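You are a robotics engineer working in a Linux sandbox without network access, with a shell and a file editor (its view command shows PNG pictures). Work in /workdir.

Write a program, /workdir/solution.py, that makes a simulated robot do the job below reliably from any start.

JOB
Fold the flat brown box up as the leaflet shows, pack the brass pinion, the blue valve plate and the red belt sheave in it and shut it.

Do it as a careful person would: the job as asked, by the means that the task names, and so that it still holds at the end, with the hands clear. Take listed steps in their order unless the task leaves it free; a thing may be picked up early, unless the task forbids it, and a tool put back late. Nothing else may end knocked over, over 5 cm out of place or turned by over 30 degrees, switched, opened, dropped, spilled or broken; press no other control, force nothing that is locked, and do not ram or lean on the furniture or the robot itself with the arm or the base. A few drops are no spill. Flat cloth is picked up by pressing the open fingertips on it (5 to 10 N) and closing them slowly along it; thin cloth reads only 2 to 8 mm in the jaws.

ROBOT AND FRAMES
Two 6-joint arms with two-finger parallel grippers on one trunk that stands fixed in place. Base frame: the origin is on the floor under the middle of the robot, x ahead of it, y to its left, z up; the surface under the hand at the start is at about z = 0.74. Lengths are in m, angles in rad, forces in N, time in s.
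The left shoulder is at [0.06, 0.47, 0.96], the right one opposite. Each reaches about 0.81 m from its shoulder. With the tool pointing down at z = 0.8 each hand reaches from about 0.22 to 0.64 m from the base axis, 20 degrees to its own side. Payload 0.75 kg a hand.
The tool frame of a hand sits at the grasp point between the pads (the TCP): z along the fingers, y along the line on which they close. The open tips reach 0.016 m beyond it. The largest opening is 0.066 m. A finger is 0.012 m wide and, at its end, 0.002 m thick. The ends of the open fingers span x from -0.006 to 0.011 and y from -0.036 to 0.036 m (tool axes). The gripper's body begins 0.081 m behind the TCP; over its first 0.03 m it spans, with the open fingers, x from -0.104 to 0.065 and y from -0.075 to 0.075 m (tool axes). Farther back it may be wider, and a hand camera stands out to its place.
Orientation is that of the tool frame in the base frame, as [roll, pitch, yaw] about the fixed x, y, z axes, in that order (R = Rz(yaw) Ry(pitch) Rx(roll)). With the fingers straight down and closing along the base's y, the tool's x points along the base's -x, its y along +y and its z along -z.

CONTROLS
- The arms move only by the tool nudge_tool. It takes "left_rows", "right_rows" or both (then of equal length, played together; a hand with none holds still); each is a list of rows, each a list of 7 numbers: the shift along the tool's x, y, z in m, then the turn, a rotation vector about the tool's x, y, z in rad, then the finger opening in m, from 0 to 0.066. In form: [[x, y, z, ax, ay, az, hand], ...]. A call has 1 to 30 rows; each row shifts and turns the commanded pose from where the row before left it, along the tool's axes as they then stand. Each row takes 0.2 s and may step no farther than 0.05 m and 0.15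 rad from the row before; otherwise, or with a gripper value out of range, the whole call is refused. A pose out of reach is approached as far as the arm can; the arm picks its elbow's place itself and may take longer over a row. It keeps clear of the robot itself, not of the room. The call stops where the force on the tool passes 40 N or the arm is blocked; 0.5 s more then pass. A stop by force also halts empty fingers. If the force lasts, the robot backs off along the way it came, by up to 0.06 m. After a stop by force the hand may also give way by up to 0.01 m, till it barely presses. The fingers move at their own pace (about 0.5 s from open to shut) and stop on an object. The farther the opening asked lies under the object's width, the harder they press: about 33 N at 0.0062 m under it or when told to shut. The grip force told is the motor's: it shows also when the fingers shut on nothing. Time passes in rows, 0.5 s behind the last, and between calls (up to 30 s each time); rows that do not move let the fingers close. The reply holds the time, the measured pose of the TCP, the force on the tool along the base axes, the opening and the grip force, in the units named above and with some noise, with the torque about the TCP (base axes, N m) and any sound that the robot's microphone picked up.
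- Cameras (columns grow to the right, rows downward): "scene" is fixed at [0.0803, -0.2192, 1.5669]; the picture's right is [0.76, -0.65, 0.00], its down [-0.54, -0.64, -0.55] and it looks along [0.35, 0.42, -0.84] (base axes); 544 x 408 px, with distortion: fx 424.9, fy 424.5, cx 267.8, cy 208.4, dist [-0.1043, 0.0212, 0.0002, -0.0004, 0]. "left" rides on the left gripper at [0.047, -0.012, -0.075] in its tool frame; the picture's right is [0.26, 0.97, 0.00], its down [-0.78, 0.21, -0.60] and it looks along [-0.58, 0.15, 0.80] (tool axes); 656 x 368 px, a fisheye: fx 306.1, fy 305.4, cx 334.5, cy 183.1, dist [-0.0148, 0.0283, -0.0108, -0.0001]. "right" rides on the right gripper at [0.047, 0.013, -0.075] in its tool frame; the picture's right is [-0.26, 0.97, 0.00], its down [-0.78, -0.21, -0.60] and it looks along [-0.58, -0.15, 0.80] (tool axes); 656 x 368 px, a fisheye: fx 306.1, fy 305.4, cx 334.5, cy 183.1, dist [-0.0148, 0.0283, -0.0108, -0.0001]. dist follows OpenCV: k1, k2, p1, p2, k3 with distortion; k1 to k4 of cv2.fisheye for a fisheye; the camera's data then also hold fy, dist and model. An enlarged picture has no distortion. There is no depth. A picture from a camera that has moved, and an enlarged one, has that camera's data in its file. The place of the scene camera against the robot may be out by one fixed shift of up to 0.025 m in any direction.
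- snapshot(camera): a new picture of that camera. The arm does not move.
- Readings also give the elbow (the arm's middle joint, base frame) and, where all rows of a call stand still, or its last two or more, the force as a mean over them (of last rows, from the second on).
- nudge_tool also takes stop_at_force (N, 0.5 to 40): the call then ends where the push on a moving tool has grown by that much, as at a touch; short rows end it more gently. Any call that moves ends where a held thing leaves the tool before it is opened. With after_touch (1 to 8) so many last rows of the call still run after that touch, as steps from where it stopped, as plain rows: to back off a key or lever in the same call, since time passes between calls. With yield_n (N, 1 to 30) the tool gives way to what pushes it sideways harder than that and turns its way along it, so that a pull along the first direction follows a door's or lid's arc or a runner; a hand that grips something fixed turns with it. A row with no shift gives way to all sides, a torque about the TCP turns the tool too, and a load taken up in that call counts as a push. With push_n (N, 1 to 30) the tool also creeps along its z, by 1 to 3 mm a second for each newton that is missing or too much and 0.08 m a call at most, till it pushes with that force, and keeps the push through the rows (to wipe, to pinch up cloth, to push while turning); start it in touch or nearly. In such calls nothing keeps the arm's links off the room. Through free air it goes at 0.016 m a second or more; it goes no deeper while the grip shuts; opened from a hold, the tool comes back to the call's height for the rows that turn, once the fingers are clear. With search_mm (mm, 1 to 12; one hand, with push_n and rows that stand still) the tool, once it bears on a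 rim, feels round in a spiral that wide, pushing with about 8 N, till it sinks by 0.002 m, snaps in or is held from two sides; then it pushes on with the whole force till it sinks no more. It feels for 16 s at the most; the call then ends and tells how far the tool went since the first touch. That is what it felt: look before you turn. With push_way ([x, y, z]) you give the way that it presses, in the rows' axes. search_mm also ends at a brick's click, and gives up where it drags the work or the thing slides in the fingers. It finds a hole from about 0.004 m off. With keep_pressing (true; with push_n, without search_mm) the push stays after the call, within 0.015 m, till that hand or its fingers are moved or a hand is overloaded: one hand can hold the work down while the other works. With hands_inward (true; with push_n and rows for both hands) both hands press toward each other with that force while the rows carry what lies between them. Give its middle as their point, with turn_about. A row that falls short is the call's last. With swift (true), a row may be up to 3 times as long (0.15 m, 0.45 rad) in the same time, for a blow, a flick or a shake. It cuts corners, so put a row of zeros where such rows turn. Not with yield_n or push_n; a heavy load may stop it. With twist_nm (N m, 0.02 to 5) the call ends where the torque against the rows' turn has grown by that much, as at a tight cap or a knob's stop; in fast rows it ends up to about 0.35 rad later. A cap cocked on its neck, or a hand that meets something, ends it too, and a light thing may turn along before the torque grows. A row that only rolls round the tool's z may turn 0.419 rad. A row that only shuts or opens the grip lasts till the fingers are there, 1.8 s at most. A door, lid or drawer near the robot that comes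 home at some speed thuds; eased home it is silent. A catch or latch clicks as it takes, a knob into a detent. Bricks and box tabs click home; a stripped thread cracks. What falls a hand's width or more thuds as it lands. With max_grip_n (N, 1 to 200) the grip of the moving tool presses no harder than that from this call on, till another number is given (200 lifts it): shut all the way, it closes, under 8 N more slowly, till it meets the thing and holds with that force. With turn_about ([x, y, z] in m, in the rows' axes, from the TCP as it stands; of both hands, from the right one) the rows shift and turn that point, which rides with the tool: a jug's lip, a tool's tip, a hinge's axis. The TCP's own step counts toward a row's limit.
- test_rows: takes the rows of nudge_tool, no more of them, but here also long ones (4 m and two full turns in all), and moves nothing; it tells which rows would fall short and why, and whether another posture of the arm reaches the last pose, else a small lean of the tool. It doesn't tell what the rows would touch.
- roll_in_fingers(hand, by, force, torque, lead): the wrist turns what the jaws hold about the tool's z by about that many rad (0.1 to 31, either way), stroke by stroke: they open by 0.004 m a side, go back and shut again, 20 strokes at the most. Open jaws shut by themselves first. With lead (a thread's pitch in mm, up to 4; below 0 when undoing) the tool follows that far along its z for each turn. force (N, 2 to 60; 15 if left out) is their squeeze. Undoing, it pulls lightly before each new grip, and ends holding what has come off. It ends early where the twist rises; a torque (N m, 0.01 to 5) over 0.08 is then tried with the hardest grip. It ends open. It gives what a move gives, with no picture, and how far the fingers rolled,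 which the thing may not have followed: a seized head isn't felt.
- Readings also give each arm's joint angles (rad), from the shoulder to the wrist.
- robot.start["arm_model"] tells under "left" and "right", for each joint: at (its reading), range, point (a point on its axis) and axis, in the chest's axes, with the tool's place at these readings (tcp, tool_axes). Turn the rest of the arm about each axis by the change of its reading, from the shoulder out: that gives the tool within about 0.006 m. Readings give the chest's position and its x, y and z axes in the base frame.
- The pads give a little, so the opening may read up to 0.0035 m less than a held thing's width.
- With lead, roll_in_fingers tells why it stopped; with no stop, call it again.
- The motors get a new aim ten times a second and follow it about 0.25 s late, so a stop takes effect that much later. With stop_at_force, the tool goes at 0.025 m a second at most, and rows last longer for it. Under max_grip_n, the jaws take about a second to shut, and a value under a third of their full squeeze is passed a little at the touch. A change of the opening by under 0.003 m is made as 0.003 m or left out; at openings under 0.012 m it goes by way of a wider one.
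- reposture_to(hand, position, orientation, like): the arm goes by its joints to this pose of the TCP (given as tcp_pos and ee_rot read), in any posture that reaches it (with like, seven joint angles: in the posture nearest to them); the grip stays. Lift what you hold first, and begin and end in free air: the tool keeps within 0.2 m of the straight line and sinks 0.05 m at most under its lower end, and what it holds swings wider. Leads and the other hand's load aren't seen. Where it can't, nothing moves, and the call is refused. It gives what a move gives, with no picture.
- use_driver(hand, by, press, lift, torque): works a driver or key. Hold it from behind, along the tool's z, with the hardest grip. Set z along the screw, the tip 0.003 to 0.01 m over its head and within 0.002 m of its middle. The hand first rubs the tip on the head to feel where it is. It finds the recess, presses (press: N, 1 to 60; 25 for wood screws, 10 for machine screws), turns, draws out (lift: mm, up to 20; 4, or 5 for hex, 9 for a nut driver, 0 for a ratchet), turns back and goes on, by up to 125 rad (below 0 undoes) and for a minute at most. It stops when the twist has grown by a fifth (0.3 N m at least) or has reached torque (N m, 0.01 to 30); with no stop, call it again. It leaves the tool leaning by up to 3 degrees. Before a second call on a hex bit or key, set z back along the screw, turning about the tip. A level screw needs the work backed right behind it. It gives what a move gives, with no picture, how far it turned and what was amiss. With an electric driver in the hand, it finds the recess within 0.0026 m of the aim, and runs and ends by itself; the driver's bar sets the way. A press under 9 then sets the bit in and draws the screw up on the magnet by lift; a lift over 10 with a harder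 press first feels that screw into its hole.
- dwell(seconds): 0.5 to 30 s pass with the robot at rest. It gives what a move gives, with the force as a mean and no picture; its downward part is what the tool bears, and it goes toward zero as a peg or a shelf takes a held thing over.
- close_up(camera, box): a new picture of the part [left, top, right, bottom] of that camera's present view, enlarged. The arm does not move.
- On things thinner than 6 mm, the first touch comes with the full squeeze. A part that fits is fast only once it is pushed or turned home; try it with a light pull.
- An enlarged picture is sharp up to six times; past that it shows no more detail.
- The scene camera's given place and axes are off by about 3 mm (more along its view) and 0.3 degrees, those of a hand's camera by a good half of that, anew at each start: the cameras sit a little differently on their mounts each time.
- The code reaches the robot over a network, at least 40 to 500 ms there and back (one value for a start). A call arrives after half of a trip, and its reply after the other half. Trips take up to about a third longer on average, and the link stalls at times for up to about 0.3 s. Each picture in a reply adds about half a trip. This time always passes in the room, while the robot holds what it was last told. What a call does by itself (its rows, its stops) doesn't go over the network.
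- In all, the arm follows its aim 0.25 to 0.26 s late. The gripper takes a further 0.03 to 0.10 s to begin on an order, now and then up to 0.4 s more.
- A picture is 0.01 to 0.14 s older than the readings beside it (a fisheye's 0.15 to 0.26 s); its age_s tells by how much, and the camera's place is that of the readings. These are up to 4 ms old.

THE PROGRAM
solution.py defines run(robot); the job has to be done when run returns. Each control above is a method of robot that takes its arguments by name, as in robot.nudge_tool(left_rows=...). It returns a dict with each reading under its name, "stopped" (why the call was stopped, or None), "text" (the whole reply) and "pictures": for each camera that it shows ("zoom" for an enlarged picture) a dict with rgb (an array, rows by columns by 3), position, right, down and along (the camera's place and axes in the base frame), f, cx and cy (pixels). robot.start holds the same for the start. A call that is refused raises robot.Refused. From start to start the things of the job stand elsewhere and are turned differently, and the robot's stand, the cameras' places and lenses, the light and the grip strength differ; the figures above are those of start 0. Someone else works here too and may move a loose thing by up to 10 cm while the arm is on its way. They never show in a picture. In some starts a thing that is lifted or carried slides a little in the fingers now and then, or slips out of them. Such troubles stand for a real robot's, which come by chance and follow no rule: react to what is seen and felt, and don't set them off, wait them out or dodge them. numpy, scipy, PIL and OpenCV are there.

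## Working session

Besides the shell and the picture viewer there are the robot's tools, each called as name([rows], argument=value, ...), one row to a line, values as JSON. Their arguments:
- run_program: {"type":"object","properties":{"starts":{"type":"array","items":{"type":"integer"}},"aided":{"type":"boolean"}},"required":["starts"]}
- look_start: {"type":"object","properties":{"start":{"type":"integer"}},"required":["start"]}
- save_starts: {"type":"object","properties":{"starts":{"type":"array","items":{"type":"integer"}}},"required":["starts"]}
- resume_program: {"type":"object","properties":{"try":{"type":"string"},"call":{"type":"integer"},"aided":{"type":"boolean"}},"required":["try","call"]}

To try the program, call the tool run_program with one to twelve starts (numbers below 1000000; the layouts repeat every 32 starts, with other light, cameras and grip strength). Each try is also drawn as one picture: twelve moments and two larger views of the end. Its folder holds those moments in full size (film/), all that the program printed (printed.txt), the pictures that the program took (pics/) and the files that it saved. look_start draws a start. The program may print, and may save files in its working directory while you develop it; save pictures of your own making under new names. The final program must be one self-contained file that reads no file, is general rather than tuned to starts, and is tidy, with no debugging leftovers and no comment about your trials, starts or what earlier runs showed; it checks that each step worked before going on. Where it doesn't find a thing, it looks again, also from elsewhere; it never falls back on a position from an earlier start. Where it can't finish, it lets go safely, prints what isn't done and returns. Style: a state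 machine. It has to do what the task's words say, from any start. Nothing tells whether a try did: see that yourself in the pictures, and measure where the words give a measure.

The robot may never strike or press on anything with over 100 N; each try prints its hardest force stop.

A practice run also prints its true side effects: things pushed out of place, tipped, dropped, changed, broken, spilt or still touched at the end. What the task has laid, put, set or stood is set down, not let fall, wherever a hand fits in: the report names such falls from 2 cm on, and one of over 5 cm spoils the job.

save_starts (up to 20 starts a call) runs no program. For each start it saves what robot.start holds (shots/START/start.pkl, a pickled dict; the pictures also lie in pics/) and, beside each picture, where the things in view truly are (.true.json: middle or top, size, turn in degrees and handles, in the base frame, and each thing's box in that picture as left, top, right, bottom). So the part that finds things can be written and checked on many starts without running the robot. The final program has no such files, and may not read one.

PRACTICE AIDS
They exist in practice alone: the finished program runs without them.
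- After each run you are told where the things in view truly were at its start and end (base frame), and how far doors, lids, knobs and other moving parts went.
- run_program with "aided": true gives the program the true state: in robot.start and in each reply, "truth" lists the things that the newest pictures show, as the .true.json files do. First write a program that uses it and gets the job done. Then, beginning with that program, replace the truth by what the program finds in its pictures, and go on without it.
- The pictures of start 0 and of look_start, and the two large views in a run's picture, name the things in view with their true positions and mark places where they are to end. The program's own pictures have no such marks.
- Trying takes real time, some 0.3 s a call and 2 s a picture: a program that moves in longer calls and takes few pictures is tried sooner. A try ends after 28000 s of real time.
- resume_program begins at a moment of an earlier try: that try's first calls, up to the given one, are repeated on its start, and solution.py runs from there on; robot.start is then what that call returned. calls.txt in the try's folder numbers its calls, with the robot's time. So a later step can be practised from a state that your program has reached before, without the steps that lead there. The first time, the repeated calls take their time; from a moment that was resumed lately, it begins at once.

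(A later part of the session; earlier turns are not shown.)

run_program(starts=[26,27,28,29,30,31])

```text
start 26: the program ran to its end; ended at 182 s after 148 calls; force stops 0; side effects: sb pinion on the floor; sb pinion was dropped, not set down; brass pinion was let fall 62 cm into its place; picture: runs/114_start26/film.png
truly, at the start (base frame, m): flat brown box middle [0.334, 0.156, 0.741], turned 81.0 degrees; brass pinion middle [0.397, -0.048, 0.749], turned 127.0 degrees; flat brown box inside top [0.332, 0.156, 0.743], turned 81.0 degrees; blue valve plate middle [0.575, 0.262, 0.749], turned -134.0 degrees; red belt sheave middle [0.518, 0.022, 0.749], turned -82.0 degrees; flat brown box right side middle [0.352, 0.269, 0.741], turned to 0.0 degrees (shut 90.0, open 0.0); flat brown box right front ear middle [0.453, 0.252, 0.741], turned to -0.0 degrees (shut 90.0, open 0.0); leaflet middle [0.568, 0.545, 0.873], turned -47.0 degrees; flat brown box right back ear middle [0.255, 0.285, 0.741], turned to 0.0 degrees (shut 90.0, open 0.0); flat brown box left side middle [0.315, 0.043, 0.741], turned to 0.0 degrees (shut 90.0, open 0.0); flat brown box left back ear middle [0.218, 0.06, 0.741], turned to 0.0 degrees (shut 90.0, open 0.0); flat brown box left front ear middle [0.416, 0.027, 0.741], turned to -0.0 degrees (shut 90.0, open 0.0); flat brown box front wall middle [0.432, 0.14, 0.741], turned to -0.0 degrees (shut 90.0, open 0.0); flat brown box wall top middle [0.457, 0.136, 0.741], turned to -0.0 degrees (shut 90.0, open 0.0); flat brown box inner wall middle [0.482, 0.131, 0.741], turned to -0.0 degrees (shut 90.0, open 0.0); flat brown box back wall middle [0.236, 0.172, 0.741], turned to -0.0 degrees (shut 90.0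, open 0.0)
truly, at the end (base frame, m): flat brown box middle [0.334, 0.156, 0.741], turned 81.0 degrees; brass pinion middle [0.4, -0.233, 0.009], turned 111.0 degrees; flat brown box inside top [0.332, 0.156, 0.743], turned 81.0 degrees; blue valve plate middle [0.575, 0.262, 0.749], turned -134.0 degrees; red belt sheave middle [0.518, 0.022, 0.749], turned -82.0 degrees; flat brown box right side middle [0.352, 0.269, 0.741], turned to 0.0 degrees (shut 90.0, open 0.0); flat brown box right front ear middle [0.453, 0.252, 0.741], turned to -0.0 degrees (shut 90.0, open 0.0); flat brown box right back ear middle [0.255, 0.285, 0.741], turned to 0.0 degrees (shut 90.0, open 0.0); flat brown box front wall middle [0.432, 0.14, 0.741], turned to -0.0 degrees (shut 90.0, open 0.0); leaflet middle [0.568, 0.545, 0.873], turned -47.0 degrees; flat brown box wall top middle [0.457, 0.136, 0.741], turned to -0.0 degrees (shut 90.0, open 0.0); flat brown box back wall middle [0.236, 0.172, 0.741], turned to -0.0 degrees (shut 90.0, open 0.0); flat brown box right lid wing middle [0.157, 0.291, 0.741], turned to 0.0 degrees (shut 90.0, open 0.0); flat brown box inner wall middle [0.482, 0.131, 0.741], turned to -0.0 degrees (shut 90.0, open 0.0); flat brown box left front ear middle [0.416, 0.027, 0.741], turned to -0.0 degrees (shut 90.0, open 0.0); flat brown box left side middle [0.315, 0.043, 0.741], turned to 0.0 degrees (shut 90.0, open 0.0)
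truly, parts that move: flat brown box right side turns from 90 (shut) to 0 (open) degrees: 0 at the start, 0 to 0 on the way, 0 at the end; flat brown box right front ear turns from 90 (shut) to 0 (open) degrees: -0 at the start, -0 to -0 on the way, -0 at the end; flat brown box right back ear turns from 90 (shut) to 0 (open) degrees: 0 at the start, 0 to 0 on the way, 0 at the end; flat brown box left side turns from 90 (shut) to 0 (open) degrees: 0 at the start, 0 to 0 on the way, 0 at the end; flat brown box left back ear turns from 90 (shut) to 0 (open) degrees: 0 at the start, 0 to 0 on the way, 0 at the end; flat brown box left front ear turns from 90 (shut) to 0 (open) degrees: -0 at the start, -0 to -0 on the way, -0 at the end; flat brown box front wall turns from 90 (shut) to 0 (open) degrees: -0 at the start, -0 to -0 on the way, -0 at the end; flat brown box wall top turns from 90 (shut) to 0 (open) degrees: -0 at the start, -0 to -0 on the way, -0 at the end
Trying to put the parts aside: the brass pinion is not to be seen
Trying to put the parts aside: the brass pinion is not to be seen
Trying to put the parts aside: the brass pinion is not to be seen
Trying to put the parts aside: the brass pinion is not to be seen
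Not done: put the parts aside, turn the blank round, slide the box into reach, fold up the far side, fold up the near side, turn in the back ears, turn in the front ears, roll the front wall over the ears, raise the back wall, pack the three parts, fold the lid's far wing, fold the lid's near wing, fold the lid's flap, shut the lid

start 27: the program ran to its end; ended at 623 s after 302 calls; force stops 0; side effects: none; picture: runs/114_start27/film.png
truly, at the start (base frame, m): flat brown box middle [0.42, 0.14, 0.741], turned -23.0 degrees; brass pinion middle [0.602, -0.184, 0.749], turned -65.0 degrees; flat brown box inside top [0.42, 0.141, 0.743], turned -23.0 degrees; blue valve plate middle [0.392, -0.085, 0.749], turned 43.0 degrees; red belt sheave middle [0.52, -0.141, 0.749], turned 5.0 degrees; flat brown box front wall middle [0.38, 0.049, 0.741], turned to -0.0 degrees (shut 90.0, open 0.0); flat brown box left side middle [0.315, 0.185, 0.741], turned to 0.0 degrees (shut 90.0, open 0.0); flat brown box back wall middle [0.459, 0.231, 0.741], turned to -0.0 degrees (shut 90.0, open 0.0); flat brown box wall top middle [0.37, 0.025, 0.741], turned to -0.0 degrees (shut 90.0, open 0.0); flat brown box left front ear middle [0.275, 0.091, 0.741], turned to -0.0 degrees (shut 90.0, open 0.0); flat brown box right side middle [0.525, 0.095, 0.741], turned to 0.0 degrees (shut 90.0, open 0.0); flat brown box inner wall middle [0.36, 0.001, 0.741], turned to 0.0 degrees (shut 90.0, open 0.0); flat brown box left back ear middle [0.354, 0.275, 0.741], turned to 0.0 degrees (shut 90.0, open 0.0); flat brown box right front ear middle [0.484, 0.001, 0.741], turned to -0.0 degrees (shut 90.0, open 0.0); flat brown box right back ear middle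 [0.563, 0.186, 0.741], turned to 0.0 degrees (shut 90.0, open 0.0); flat brown box lid middle [0.496, 0.317, 0.741], turned to 0.0 degrees (shut 90.0, open 0.0)
truly, at the end (base frame, m): flat brown box middle [0.399, -0.019, 0.741], turned -1.0 degrees; flat brown box wall top middle [0.398, -0.092, 0.787], turned to 85.8 degrees (shut 90.0, open 0.0); flat brown box front wall middle [0.398, -0.095, 0.764], turned to 89.3 degrees (shut 90.0, open 0.0); flat brown box lid flap middle [0.398, -0.084, 0.768], turned to 86.6 degrees (shut 90.0, open 0.0); flat brown box inner wall middle [0.398, -0.088, 0.765], turned to 93.3 degrees (shut 90.0, open 0.0); flat brown box lid middle [0.399, -0.011, 0.786], turned to 92.9 degrees (shut 90.0, open 0.0); flat brown box left lid wing middle [0.313, -0.013, 0.769], turned to 93.5 degrees (shut 90.0, open 0.0); flat brown box left side middle [0.307, -0.018, 0.764], turned to 89.2 degrees (shut 90.0, open 0.0); flat brown box right lid wing middle [0.484, -0.015, 0.769], turned to 95.3 degrees (shut 90.0, open 0.0); flat brown box right side middle [0.49, -0.019, 0.764], turned to 89.4 degrees (shut 90.0, open 0.0); flat brown box back wall middle [0.399, 0.059, 0.764], turned to 87.2 degrees (shut 90.0, open 0.0); leaflet middle [0.757, 0.242, 0.873], turned -93.0 degrees
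truly, parts that move: flat brown box front wall turns from 90 (shut) to 0 (open) degrees: -0 at the start, -0 to 89.8 on the way, 89.3 at the end; flat brown box left side turns from 90 (shut) to 0 (open) degrees: 0 at the start, 0 to 149.9 on the way, 89.2 at the end; flat brown box back wall turns from 90 (shut) to 0 (open) degrees: -0 at the start, -0.2 to 90.6 on the way, 87.2 at the end; flat brown box wall top turns from 90 (shut) to 0 (open) degrees: -0 at the start, -0.1 to 97.8 on the way, 85.8 at the end; flat brown box left front ear turns from 90 (shut) to 0 (open) degrees: -0 at the start, -40.5 to 129.8 on the way, 89.6 at the end; flat brown box right side turns from 90 (shut) to 0 (open) degrees: 0 at the start, 0 to 152.6 on the way, 89.4 at the end; flat brown box inner wall turns from 90 (shut) to 0 (open) degrees: 0 at the start, -0.3 to 108.5 on the way, 93.3 at the end; flat brown box left back ear turns from 90 (shut) to 0 (open) degrees: 0 at the start, -40.5 to 131.8 on the way, 89.3 at the end
The box is folded, packed and shut.

start 28: the program ran to its end; ended at 190 s after 156 calls; force stops 0; side effects: sb pinion on the floor; picture: runs/114_start28/film.png
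truly, at the start (base frame, m): flat brown box middle [0.35, 0.123, 0.741], turned 67.0 degrees; brass pinion middle [0.417, -0.076, 0.749], turned 12.0 degrees; flat brown box inside top [0.348, 0.123, 0.743], turned 67.0 degrees; blue valve plate middle [0.598, -0.049, 0.749], turned -155.0 degrees; red belt sheave middle [0.607, -0.206, 0.749], turned 172.0 degrees; flat brown box left front ear middle [0.399, -0.022, 0.741], turned to -0.0 degrees (shut 90.0, open 0.0); flat brown box left side middle [0.305, 0.017, 0.741], turned to 0.0 degrees (shut 90.0, open 0.0); flat brown box back wall middle [0.258, 0.161, 0.741], turned to -0.0 degrees (shut 90.0, open 0.0); flat brown box right side middle [0.394, 0.228, 0.741], turned to 0.0 degrees (shut 90.0, open 0.0); flat brown box right back ear middle [0.303, 0.266, 0.741], turned to 0.0 degrees (shut 90.0, open 0.0); flat brown box front wall middle [0.441, 0.084, 0.741], turned to -0.0 degrees (shut 90.0, open 0.0); flat brown box left back ear middle [0.215, 0.056, 0.741], turned to 0.0 degrees (shut 90.0, open 0.0); flat brown box lid middle [0.171, 0.198, 0.741], turned to -0.0 degrees (shut 90.0, open 0.0); flat brown box wall top middle [0.465, 0.074, 0.741], turned to -0.0 degrees (shut 90.0, open 0.0); flat brown box right front ear middle [0.488, 0.188, 0.741], turned to -0.0 degrees (shut 90.0, open 0.0); flat brown box right lid wing middle [0.209, 0.295, 0.741], turned to 0.0 degrees (shut 90.0, open 0.0)
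truly, at the end (base frame, m): flat brown box middle [0.35, 0.123, 0.741], turned 67.0 degrees; flat brown box inside top [0.348, 0.123, 0.743], turned 67.0 degrees; blue valve plate middle [0.598, -0.049, 0.749], turned -155.0 degrees; red belt sheave middle [0.558, -0.228, 0.749], turned 172.0 degrees; flat brown box right back ear middle [0.303, 0.266, 0.741], turned to 0.0 degrees (shut 90.0, open 0.0); flat brown box right side middle [0.394, 0.228, 0.741], turned to 0.0 degrees (shut 90.0, open 0.0); leaflet middle [0.591, 0.415, 0.873], turned -52.0 degrees; flat brown box right lid wing middle [0.209, 0.295, 0.741], turned to 0.0 degrees (shut 90.0, open 0.0); flat brown box right front ear middle [0.488, 0.188, 0.741], turned to -0.0 degrees (shut 90.0, open 0.0); flat brown box left front ear middle [0.399, -0.022, 0.741], turned to -0.0 degrees (shut 90.0, open 0.0); flat brown box back wall middle [0.258, 0.161, 0.741], turned to -0.0 degrees (shut 90.0, open 0.0); flat brown box left side middle [0.305, 0.017, 0.741], turned to 0.0 degrees (shut 90.0, open 0.0); flat brown box lid middle [0.171, 0.198, 0.741], turned to -0.0 degrees (shut 90.0, open 0.0); flat brown box front wall middle [0.441, 0.084, 0.741], turned to -0.0 degrees (shut 90.0, open 0.0); flat brown box wall top middle [0.465, 0.074, 0.741], turned to -0.0 degrees (shut 90.0, open 0.0); flat brown box inner wall middle [0.488, 0.064, 0.741], turned to 0.0 degrees (shut 90.0, open 0.0)
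truly, parts that move: flat brown box left front ear turns from 90 (shut) to 0 (open) degrees: -0 at the start, -0 to -0 on the way, -0 at the end; flat brown box left side turns from 90 (shut) to 0 (open) degrees: 0 at the start, 0 to 0 on the way, 0 at the end; flat brown box back wall turns from 90 (shut) to 0 (open) degrees: -0 at the start, -0 to -0 on the way, -0 at the end; flat brown box right side turns from 90 (shut) to 0 (open) degrees: 0 at the start, 0 to 0 on the way, 0 at the end; flat brown box right back ear turns from 90 (shut) to 0 (open) degrees: 0 at the start, 0 to 0 on the way, 0 at the end; flat brown box front wall turns from 90 (shut) to 0 (open) degrees: -0 at the start, -0 to -0 on the way, -0 at the end; flat brown box left back ear turns from 90 (shut) to 0 (open) degrees: 0 at the start, 0 to 0 on the way, 0 at the end; flat brown box lid turns from 90 (shut) to 0 (open) degrees: -0 at the start, -0 to -0 on the way, -0 at the end
Trying to put the parts aside: the brass pinion is not to be seen
Trying to put the parts aside: the brass pinion is not to be seen
Trying to put the parts aside: the brass pinion is not to be seen
Trying to put the parts aside: the brass pinion is not to be seen
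Not done: put the parts aside, turn the blank round, slide the box into reach, fold up the far side, fold up the near side, turn in the back ears, turn in the front ears, roll the front wall over the ears, raise the back wall, pack the three parts, fold the lid's far wing, fold the lid's near wing, fold the lid's flap, shut the lid

start 29: the program ran to its end; ended at 645 s after 270 calls; force stops 0; side effects: none; picture: runs/114_start29/film.png
truly, at the start (base frame, m): flat brown box middle [0.365, 0.299, 0.741], turned 149.0 degrees; brass pinion middle [0.412, -0.15, 0.749], turned -91.0 degrees; flat brown box inside top [0.364, 0.298, 0.743], turned 149.0 degrees; blue valve plate middle [0.326, -0.216, 0.749], turned -102.0 degrees; red belt sheave middle [0.518, 0.007, 0.749], turned 124.0 degrees; flat brown box back wall middle [0.314, 0.214, 0.741], turned to -0.0 degrees (shut 90.0, open 0.0); flat brown box lid middle [0.265, 0.134, 0.741], turned to 0.0 degrees (shut 90.0, open 0.0); flat brown box left back ear middle [0.412, 0.156, 0.741], turned to 0.0 degrees (shut 90.0, open 0.0); flat brown box left lid wing middle [0.353, 0.078, 0.741], turned to 0.0 degrees (shut 90.0, open 0.0); flat brown box right lid wing middle [0.174, 0.185, 0.741], turned to 0.0 degrees (shut 90.0, open 0.0); flat brown box right back ear middle [0.216, 0.274, 0.741], turned to 0.0 degrees (shut 90.0, open 0.0); flat brown box lid flap middle [0.219, 0.057, 0.741], turned to 0.0 degrees (shut 90.0, open 0.0); flat brown box left side middle [0.463, 0.24, 0.741], turned to 0.0 degrees (shut 90.0, open 0.0); flat brown box right side middle [0.267, 0.358, 0.741], turned to 0.0 degrees (shut 90.0, open 0.0); flat brown box front wall middle [0.416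, 0.384, 0.741], turned to -0.0 degrees (shut 90.0, open 0.0); flat brown box left front ear middle [0.515, 0.328, 0.741], turned to -0.0 degrees (shut 90.0, open 0.0)
truly, at the end (base frame, m): flat brown box middle [0.386, 0.051, 0.742], turned 3.0 degrees; brass pinion middle [0.454, -0.238, 0.749], turned -102.0 degrees; flat brown box inside top [0.386, 0.053, 0.743], turned 3.0 degrees; blue valve plate middle [0.333, -0.234, 0.749], turned -140.0 degrees; red belt sheave middle [0.554, -0.237, 0.749], turned 103.0 degrees; flat brown box lid flap middle [0.373, 0.333, 0.742], turned to 0.1 degrees (shut 90.0, open 0.0); flat brown box lid middle [0.377, 0.244, 0.742], turned to -0.0 degrees (shut 90.0, open 0.0); flat brown box wall top middle [0.391, -0.053, 0.781], turned to 33.7 degrees (shut 90.0, open 0.0); flat brown box right lid wing middle [0.481, 0.252, 0.742], turned to 0.1 degrees (shut 90.0, open 0.0); flat brown box inner wall middle [0.39, -0.033, 0.791], turned to 74.1 degrees (shut 90.0, open 0.0); flat brown box left lid wing middle [0.273, 0.242, 0.742], turned to 0.1 degrees (shut 90.0, open 0.0); flat brown box front wall middle [0.39, -0.039, 0.759], turned to 52.5 degrees (shut 90.0, open 0.0); flat brown box back wall middle [0.382, 0.15, 0.742], turned to 0.0 degrees (shut 90.0, open 0.0); flat brown box left front ear middle [0.327, -0.026, 0.764], turned to 89.1 degrees (shut 90.0, open 0.0); flat brown box right front ear middle [0.452, -0.02, 0.763], turned to 89.5 degrees (shut 90.0, open 0.0); flat brown box right back ear middle [0.448, 0.124, 0.763], turned to 96.0 degrees (shut 90.0, open 0.0)
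truly, parts that move: flat brown box back wall turns from 90 (shut) to 0 (open) degrees: -0 at the start, -0.1 to 0.2 on the way, 0 at the end; flat brown box lid turns from 90 (shut) to 0 (open) degrees: 0 at the start, -0.1 to 0.1 on the way, -0 at the end; flat brown box left back ear turns from 90 (shut) to 0 (open) degrees: 0 at the start, -49 to 140.3 on the way, 90.7 at the end; flat brown box left lid wing turns from 90 (shut) to 0 (open) degrees: 0 at the start, -0.1 to 0.1 on the way, 0.1 at the end; flat brown box right lid wing turns from 90 (shut) to 0 (open) degrees: 0 at the start, 0 to 0.1 on the way, 0.1 at the end; flat brown box right back ear turns from 90 (shut) to 0 (open) degrees: 0 at the start, -66.4 to 123.6 on the way, 96 at the end; flat brown box lid flap turns from 90 (shut) to 0 (open) degrees: 0 at the start, 0 to 0.1 on the way, 0.1 at the end; flat brown box left side turns from 90 (shut) to 0 (open) degrees: 0 at the start, -0.1 to 152 on the way, 90.8 at the end
Trying to roll the front wall over the ears: the front wall has sprung back
Trying to roll the front wall over the ears: the front wall has sprung back
Trying to roll the front wall over the ears: the front wall has sprung back
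Trying to roll the front wall over the ears: the front wall has sprung back
Not done: roll the front wall over the ears, raise the back wall, pack the three parts, fold the lid's far wing, fold the lid's near wing, fold the lid's flap, shut the lid

start 30: the program ran to its end; ended at 789 s after 324 calls; force stops 0; side effects: none; picture: runs/114_start30/film.png
truly, at the start (base frame, m): flat brown box middle [0.414, 0.029, 0.741], turned -5.0 degrees; brass pinion middle [0.592, -0.093, 0.749], turned 16.0 degrees; flat brown box inside top [0.415, 0.031, 0.743], turned -5.0 degrees; blue valve plate middle [0.381, -0.185, 0.749], turned -104.0 degrees; red belt sheave middle [0.566, -0.175, 0.749], turned -160.0 degrees; flat brown box left back ear middle [0.309, 0.137, 0.741], turned to 0.0 degrees (shut 90.0, open 0.0); flat brown box back wall middle [0.423, 0.128, 0.741], turned to -0.0 degrees (shut 90.0, open 0.0); flat brown box left side middle [0.301, 0.039, 0.741], turned to 0.0 degrees (shut 90.0, open 0.0); flat brown box left lid wing middle [0.327, 0.233, 0.741], turned to 0.0 degrees (shut 90.0, open 0.0); flat brown box lid middle [0.43, 0.222, 0.741], turned to 0.0 degrees (shut 90.0, open 0.0); flat brown box left front ear middle [0.292, -0.063, 0.741], turned to -0.0 degrees (shut 90.0, open 0.0); flat brown box right back ear middle [0.536, 0.118, 0.741], turned to 0.0 degrees (shut 90.0, open 0.0); flat brown box front wall middle [0.406, -0.07, 0.741], turned to -0.0 degrees (shut 90.0, open 0.0); flat brown box lid flap middle [0.438, 0.311, 0.741], turned to 0.0 degrees (shut 90.0, open 0.0); flat brown box right lid wing middle [0.534, 0.216, 0.741], turned to 0.0 degrees (shut 90.0, open 0.0); flat brown box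 right side middle [0.528, 0.02, 0.741], turned to 0.0 degrees (shut 90.0, open 0.0)
truly, at the end (base frame, m): flat brown box wall top middle [0.39, -0.091, 0.787], turned to 88.2 degrees (shut 90.0, open 0.0); flat brown box front wall middle [0.39, -0.094, 0.764], turned to 89.3 degrees (shut 90.0, open 0.0); flat brown box inner wall middle [0.39, -0.087, 0.765], turned to 90.9 degrees (shut 90.0, open 0.0); flat brown box lid flap middle [0.39, -0.083, 0.765], turned to 85.7 degrees (shut 90.0, open 0.0); flat brown box lid middle [0.391, -0.01, 0.785], turned to 93.8 degrees (shut 90.0, open 0.0); flat brown box left lid wing middle [0.305, -0.012, 0.768], turned to 95.6 degrees (shut 90.0, open 0.0); flat brown box left side middle [0.299, -0.017, 0.764], turned to 90.2 degrees (shut 90.0, open 0.0); flat brown box right side middle [0.482, -0.018, 0.764], turned to 91.1 degrees (shut 90.0, open 0.0); flat brown box back wall middle [0.391, 0.06, 0.764], turned to 87.3 degrees (shut 90.0, open 0.0)
truly, parts that move: flat brown box left back ear turns from 90 (shut) to 0 (open) degrees: 0 at the start, -41.4 to 134.4 on the way, 89.4 at the end; flat brown box back wall turns from 90 (shut) to 0 (open) degrees: -0 at the start, -0.1 to 90.6 on the way, 87.3 at the end; flat brown box left side turns from 90 (shut) to 0 (open) degrees: 0 at the start, 0 to 150 on the way, 90.2 at the end; flat brown box left lid wing turns from 90 (shut) to 0 (open) degrees: 0 at the start, 0 to 165.4 on the way, 95.6 at the end; flat brown box lid turns from 90 (shut) to 0 (open) degrees: 0 at the start, -0.1 to 93.8 on the way, 93.8 at the end; flat brown box left front ear turns from 90 (shut) to 0 (open) degrees: -0 at the start, -41.4 to 144.2 on the way, 89.6 at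 the end; flat brown box right back ear turns from 90 (shut) to 0 (open) degrees: 0 at the start, -64.5 to 121.5 on the way, 89.4 at the end; flat brown box front wall turns from 90 (shut) to 0 (open) degrees: -0 at the start, -0 to 89.9 on the way, 89.3 at the end
Carrying the blue valve plate: a move was cut short: stopped in row 6 (right hand): the held thing left the tool; the commanded pose is now the measured one
Carrying the blue valve plate: a move was cut short: stopped in row 6 (right hand): the held thing left the tool; the commanded pose is now the measured one
Carrying the red belt sheave: a move was cut short: stopped in row 6 (right hand): the held thing left the tool; the commanded pose is now the measured one
The box is folded, packed and shut.

start 31: the program ran to its end; ended at 588 s after 299 calls; force stops 0; side effects: none; picture: runs/114_start31/film.png
truly, at the start (base frame, m): flat brown box middle [0.404, 0.149, 0.741], turned 20.0 degrees; brass pinion middle [0.512, -0.041, 0.749], turned -102.0 degrees; flat brown box inside top [0.403, 0.151, 0.743], turned 20.0 degrees; blue valve plate middle [0.424, -0.179, 0.749], turned 55.0 degrees; red belt sheave middle [0.394, -0.073, 0.749], turned 77.0 degrees; flat brown box left side middle [0.296, 0.111, 0.741], turned to 0.0 degrees (shut 90.0, open 0.0); flat brown box left back ear middle [0.263, 0.204, 0.741], turned to 0.0 degrees (shut 90.0, open 0.0); flat brown box back wall middle [0.37, 0.243, 0.741], turned to -0.0 degrees (shut 90.0, open 0.0); flat brown box left front ear middle [0.331, 0.015, 0.741], turned to -0.0 degrees (shut 90.0, open 0.0); flat brown box front wall middle [0.437, 0.056, 0.741], turned to -0.0 degrees (shut 90.0, open 0.0);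 flat brown box wall top middle [0.446, 0.031, 0.741], turned to -0.0 degrees (shut 90.0, open 0.0); flat brown box inner wall middle [0.454, 0.007, 0.741], turned to 0.0 degrees (shut 90.0, open 0.0); flat brown box left lid wing middle [0.239, 0.299, 0.741], turned to 0.0 degrees (shut 90.0, open 0.0); flat brown box right side middle [0.511, 0.188, 0.741], turned to 0.0 degrees (shut 90.0, open 0.0); flat brown box lid middle [0.338, 0.331, 0.741], turned to -0.0 degrees (shut 90.0, open 0.0); flat brown box right back ear middle [0.478, 0.281, 0.741], turned to 0.0 degrees (shut 90.0, open 0.0)
truly, at the end (base frame, m): flat brown box wall top middle [0.397, -0.092, 0.786], turned to 90.8 degrees (shut 90.0, open 0.0); flat brown box front wall middle [0.397, -0.096, 0.764], turned to 89.3 degrees (shut 90.0, open 0.0); flat brown box lid flap middle [0.397, -0.084, 0.768], turned to 86.6 degrees (shut 90.0, open 0.0); flat brown box inner wall middle [0.397, -0.088, 0.764], turned to 88.3 degrees (shut 90.0, open 0.0); flat brown box lid middle [0.398, -0.012, 0.786], turned to 92.8 degrees (shut 90.0, open 0.0); flat brown box left lid wing middle [0.312, -0.014, 0.769], turned to 94.8 degrees (shut 90.0, open 0.0); flat brown box left side middle [0.306, -0.018, 0.764], turned to 89.2 degrees (shut 90.0, open 0.0); flat brown box right side middle [0.489, -0.02, 0.764], turned to 91.1 degrees (shut 90.0, open 0.0); flat brown box back wall middle [0.398, 0.059, 0.764], turned to 87.2 degrees (shut 90.0, open 0.0); flat brown box left back ear middle [0.332, 0.055, 0.764], turned to 89.3 degrees (shut 90.0, open 0.0); leaflet middle [0.75, 0.195, 0.873], turned -83.0 degrees
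truly, parts that move: flat brown box left side turns from 90 (shut) to 0 (open) degrees: 0 at the start, 0 to 148.9 on the way, 89.2 at the end; flat brown box left back ear turns from 90 (shut) to 0 (open) degrees: 0 at the start, -36.7 to 138 on the way, 89.3 at the end; flat brown box back wall turns from 90 (shut) to 0 (open) degrees: -0 at the start, -0.1 to 90.6 on the way, 87.2 at the end; flat brown box left front ear turns from 90 (shut) to 0 (open) degrees: -0 at the start, -36.7 to 133.9 on the way, 89.6 at the end; flat brown box front wall turns from 90 (shut) to 0 (open) degrees: -0 at the start, -0 to 89.8 on the way, 89.3 at the end; flat brown box wall top turns from 90 (shut) to 0 (open) degrees: -0 at the start, -0.1 to 97.9 on the way, 90.8 at the end; flat brown box inner wall turns from 90 (shut) to 0 (open) degrees: 0 at the start, 0 to 108.8 on the way, 88.3 at the end; flat brown box left lid wing turns from 90 (shut) to 0 (open) degrees: 0 at the start, 0 to 162.6 on the way, 94.8 at the end
The box is folded, packed and shut.
```

```bash
cd /workdir; ls runs | tail -12; wc -l dev/*.py; cat runs/114_start26/printed.txt; echo ----; cat runs/114_start28/printed.txt; echo ----; cat runs/114_start29/printed.txt
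```

```text
110_start53
110_start6
111_start6
112_start10
112_start6
113_start10
114_start26
114_start27
114_start28
114_start29
114_start30
114_start31
    60 dev/10_math.py
   137 dev/20_box.py
   222 dev/30_arm.py
   314 dev/40_sight.py
    65 dev/45_parts.py
   567 dev/50_job.py
   191 dev/60_pack.py
   225 dev/70_lid.py
   101 dev/80_job.py
    18 dev/dbg.py
    31 dev/dry.py
     4 dev/ed.py
    38 dev/geo.py
    98 dev/harness.py
     8 dev/load.py
    11 dev/mont.py
    42 dev/partset.py
    12 dev/plans.py
    17 dev/relook.py
  2161 total
Trying to put the parts aside: the brass pinion is not to be seen
Trying to put the parts aside: the brass pinion is not to be seen
Trying to put the parts aside: the brass pinion is not to be seen
Trying to put the parts aside: the brass pinion is not to be seen
Not done: put the parts aside, turn the blank round, slide the box into reach, fold up the far side, fold up the near side, turn in the back ears, turn in the front ears, roll the front wall over the ears, raise the back wall, pack the three parts, fold the lid's far wing, fold the lid's near wing, fold the lid's flap, shut the lid
----
Trying to put the parts aside: the brass pinion is not to be seen
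Trying to put the parts aside: the brass pinion is not to be seen
Trying to put the parts aside: the brass pinion is not to be seen
Trying to put the parts aside: the brass pinion is not to be seen
Not done: put the parts aside, turn the blank round, slide the box into reach, fold up the far side, fold up the near side, turn in the back ears, turn in the front ears, roll the front wall over the ears, raise the back wall, pack the three parts, fold the lid's far wing, fold the lid's near wing, fold the lid's flap, shut the lid
----
Trying to roll the front wall over the ears: the front wall has sprung back
Trying to roll the front wall over the ears: the front wall has sprung back
Trying to roll the front wall over the ears: the front wall has sprung back
Trying to roll the front wall over the ears: the front wall has sprung back
Not done: roll the front wall over the ears, raise the back wall, pack the three parts, fold the lid's far wing, fold the lid's near wing, fold the lid's flap, shut the lid
```

View /workdir/runs/114_start26/film.png

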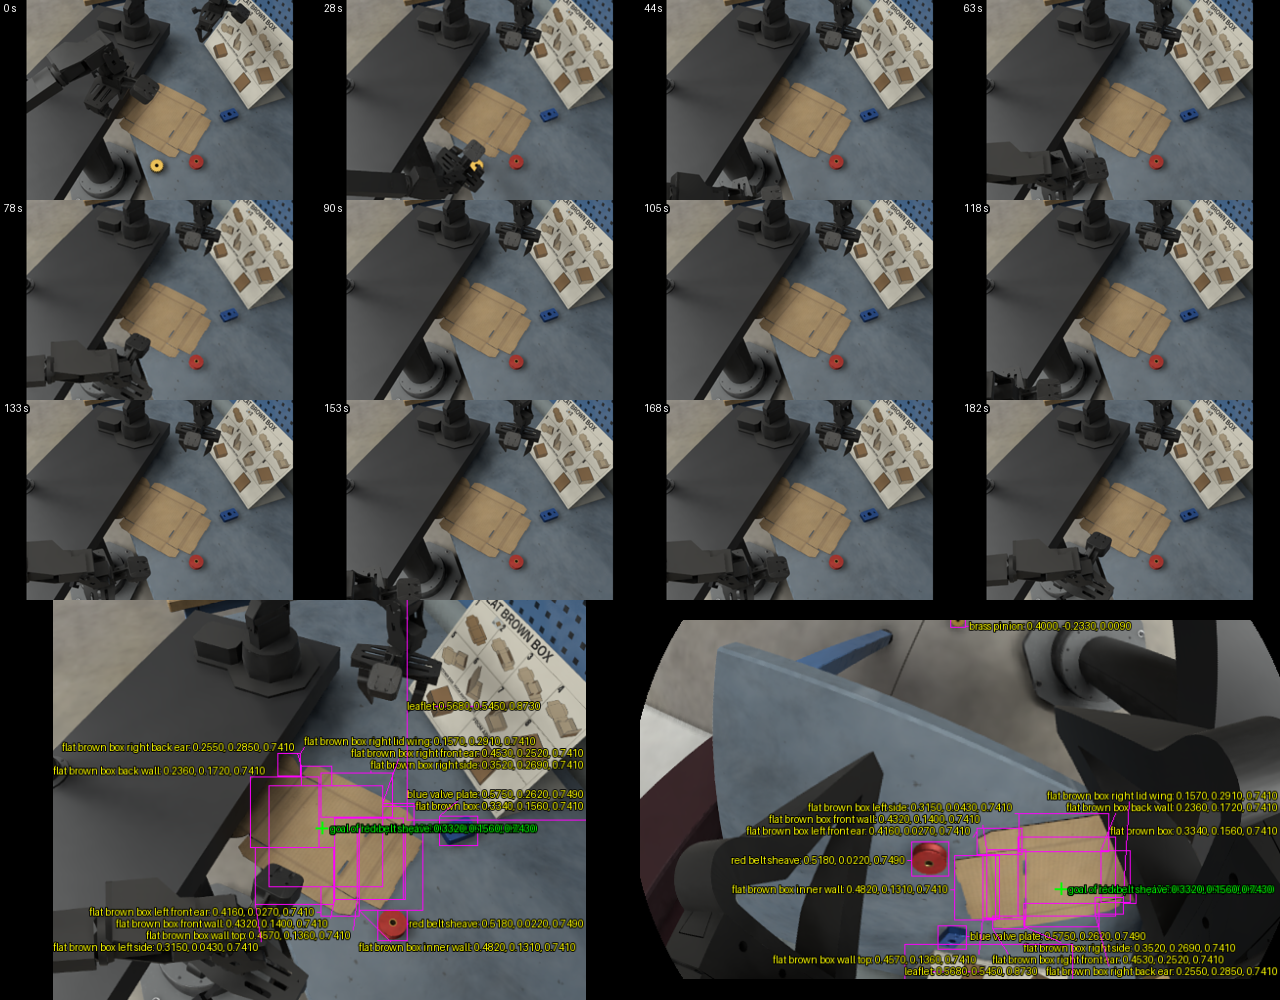

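save_starts(starts=[26,27,28,29,30,31,58,60,61,90,92,93])

```text
shots/26: start.pkl, pics/000_scene.true.json, pics/000_right.true.json, pics/000_left.true.json
shots/27: start.pkl, pics/000_scene.true.json, pics/000_right.true.json, pics/000_left.true.json
shots/28: start.pkl, pics/000_scene.true.json, pics/000_right.true.json, pics/000_left.true.json
shots/29: start.pkl, pics/000_scene.true.json, pics/000_right.true.json, pics/000_left.true.json
shots/30: start.pkl, pics/000_scene.true.json, pics/000_right.true.json, pics/000_left.true.json
shots/31: start.pkl, pics/000_scene.true.json, pics/000_right.true.json, pics/000_left.true.json
shots/58: start.pkl, pics/000_scene.true.json, pics/000_right.true.json, pics/000_left.true.json
shots/60: start.pkl, pics/000_scene.true.json, pics/000_right.true.json, pics/000_left.true.json
shots/61: start.pkl, pics/000_scene.true.json, pics/000_right.true.json, pics/000_left.true.json
shots/90: start.pkl, pics/000_scene.true.json, pics/000_right.true.json, pics/000_left.true.json
shots/92: start.pkl, pics/000_scene.true.json, pics/000_right.true.json, pics/000_left.true.json
shots/93: start.pkl, pics/000_scene.true.json, pics/000_right.true.json, pics/000_left.true.json
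```

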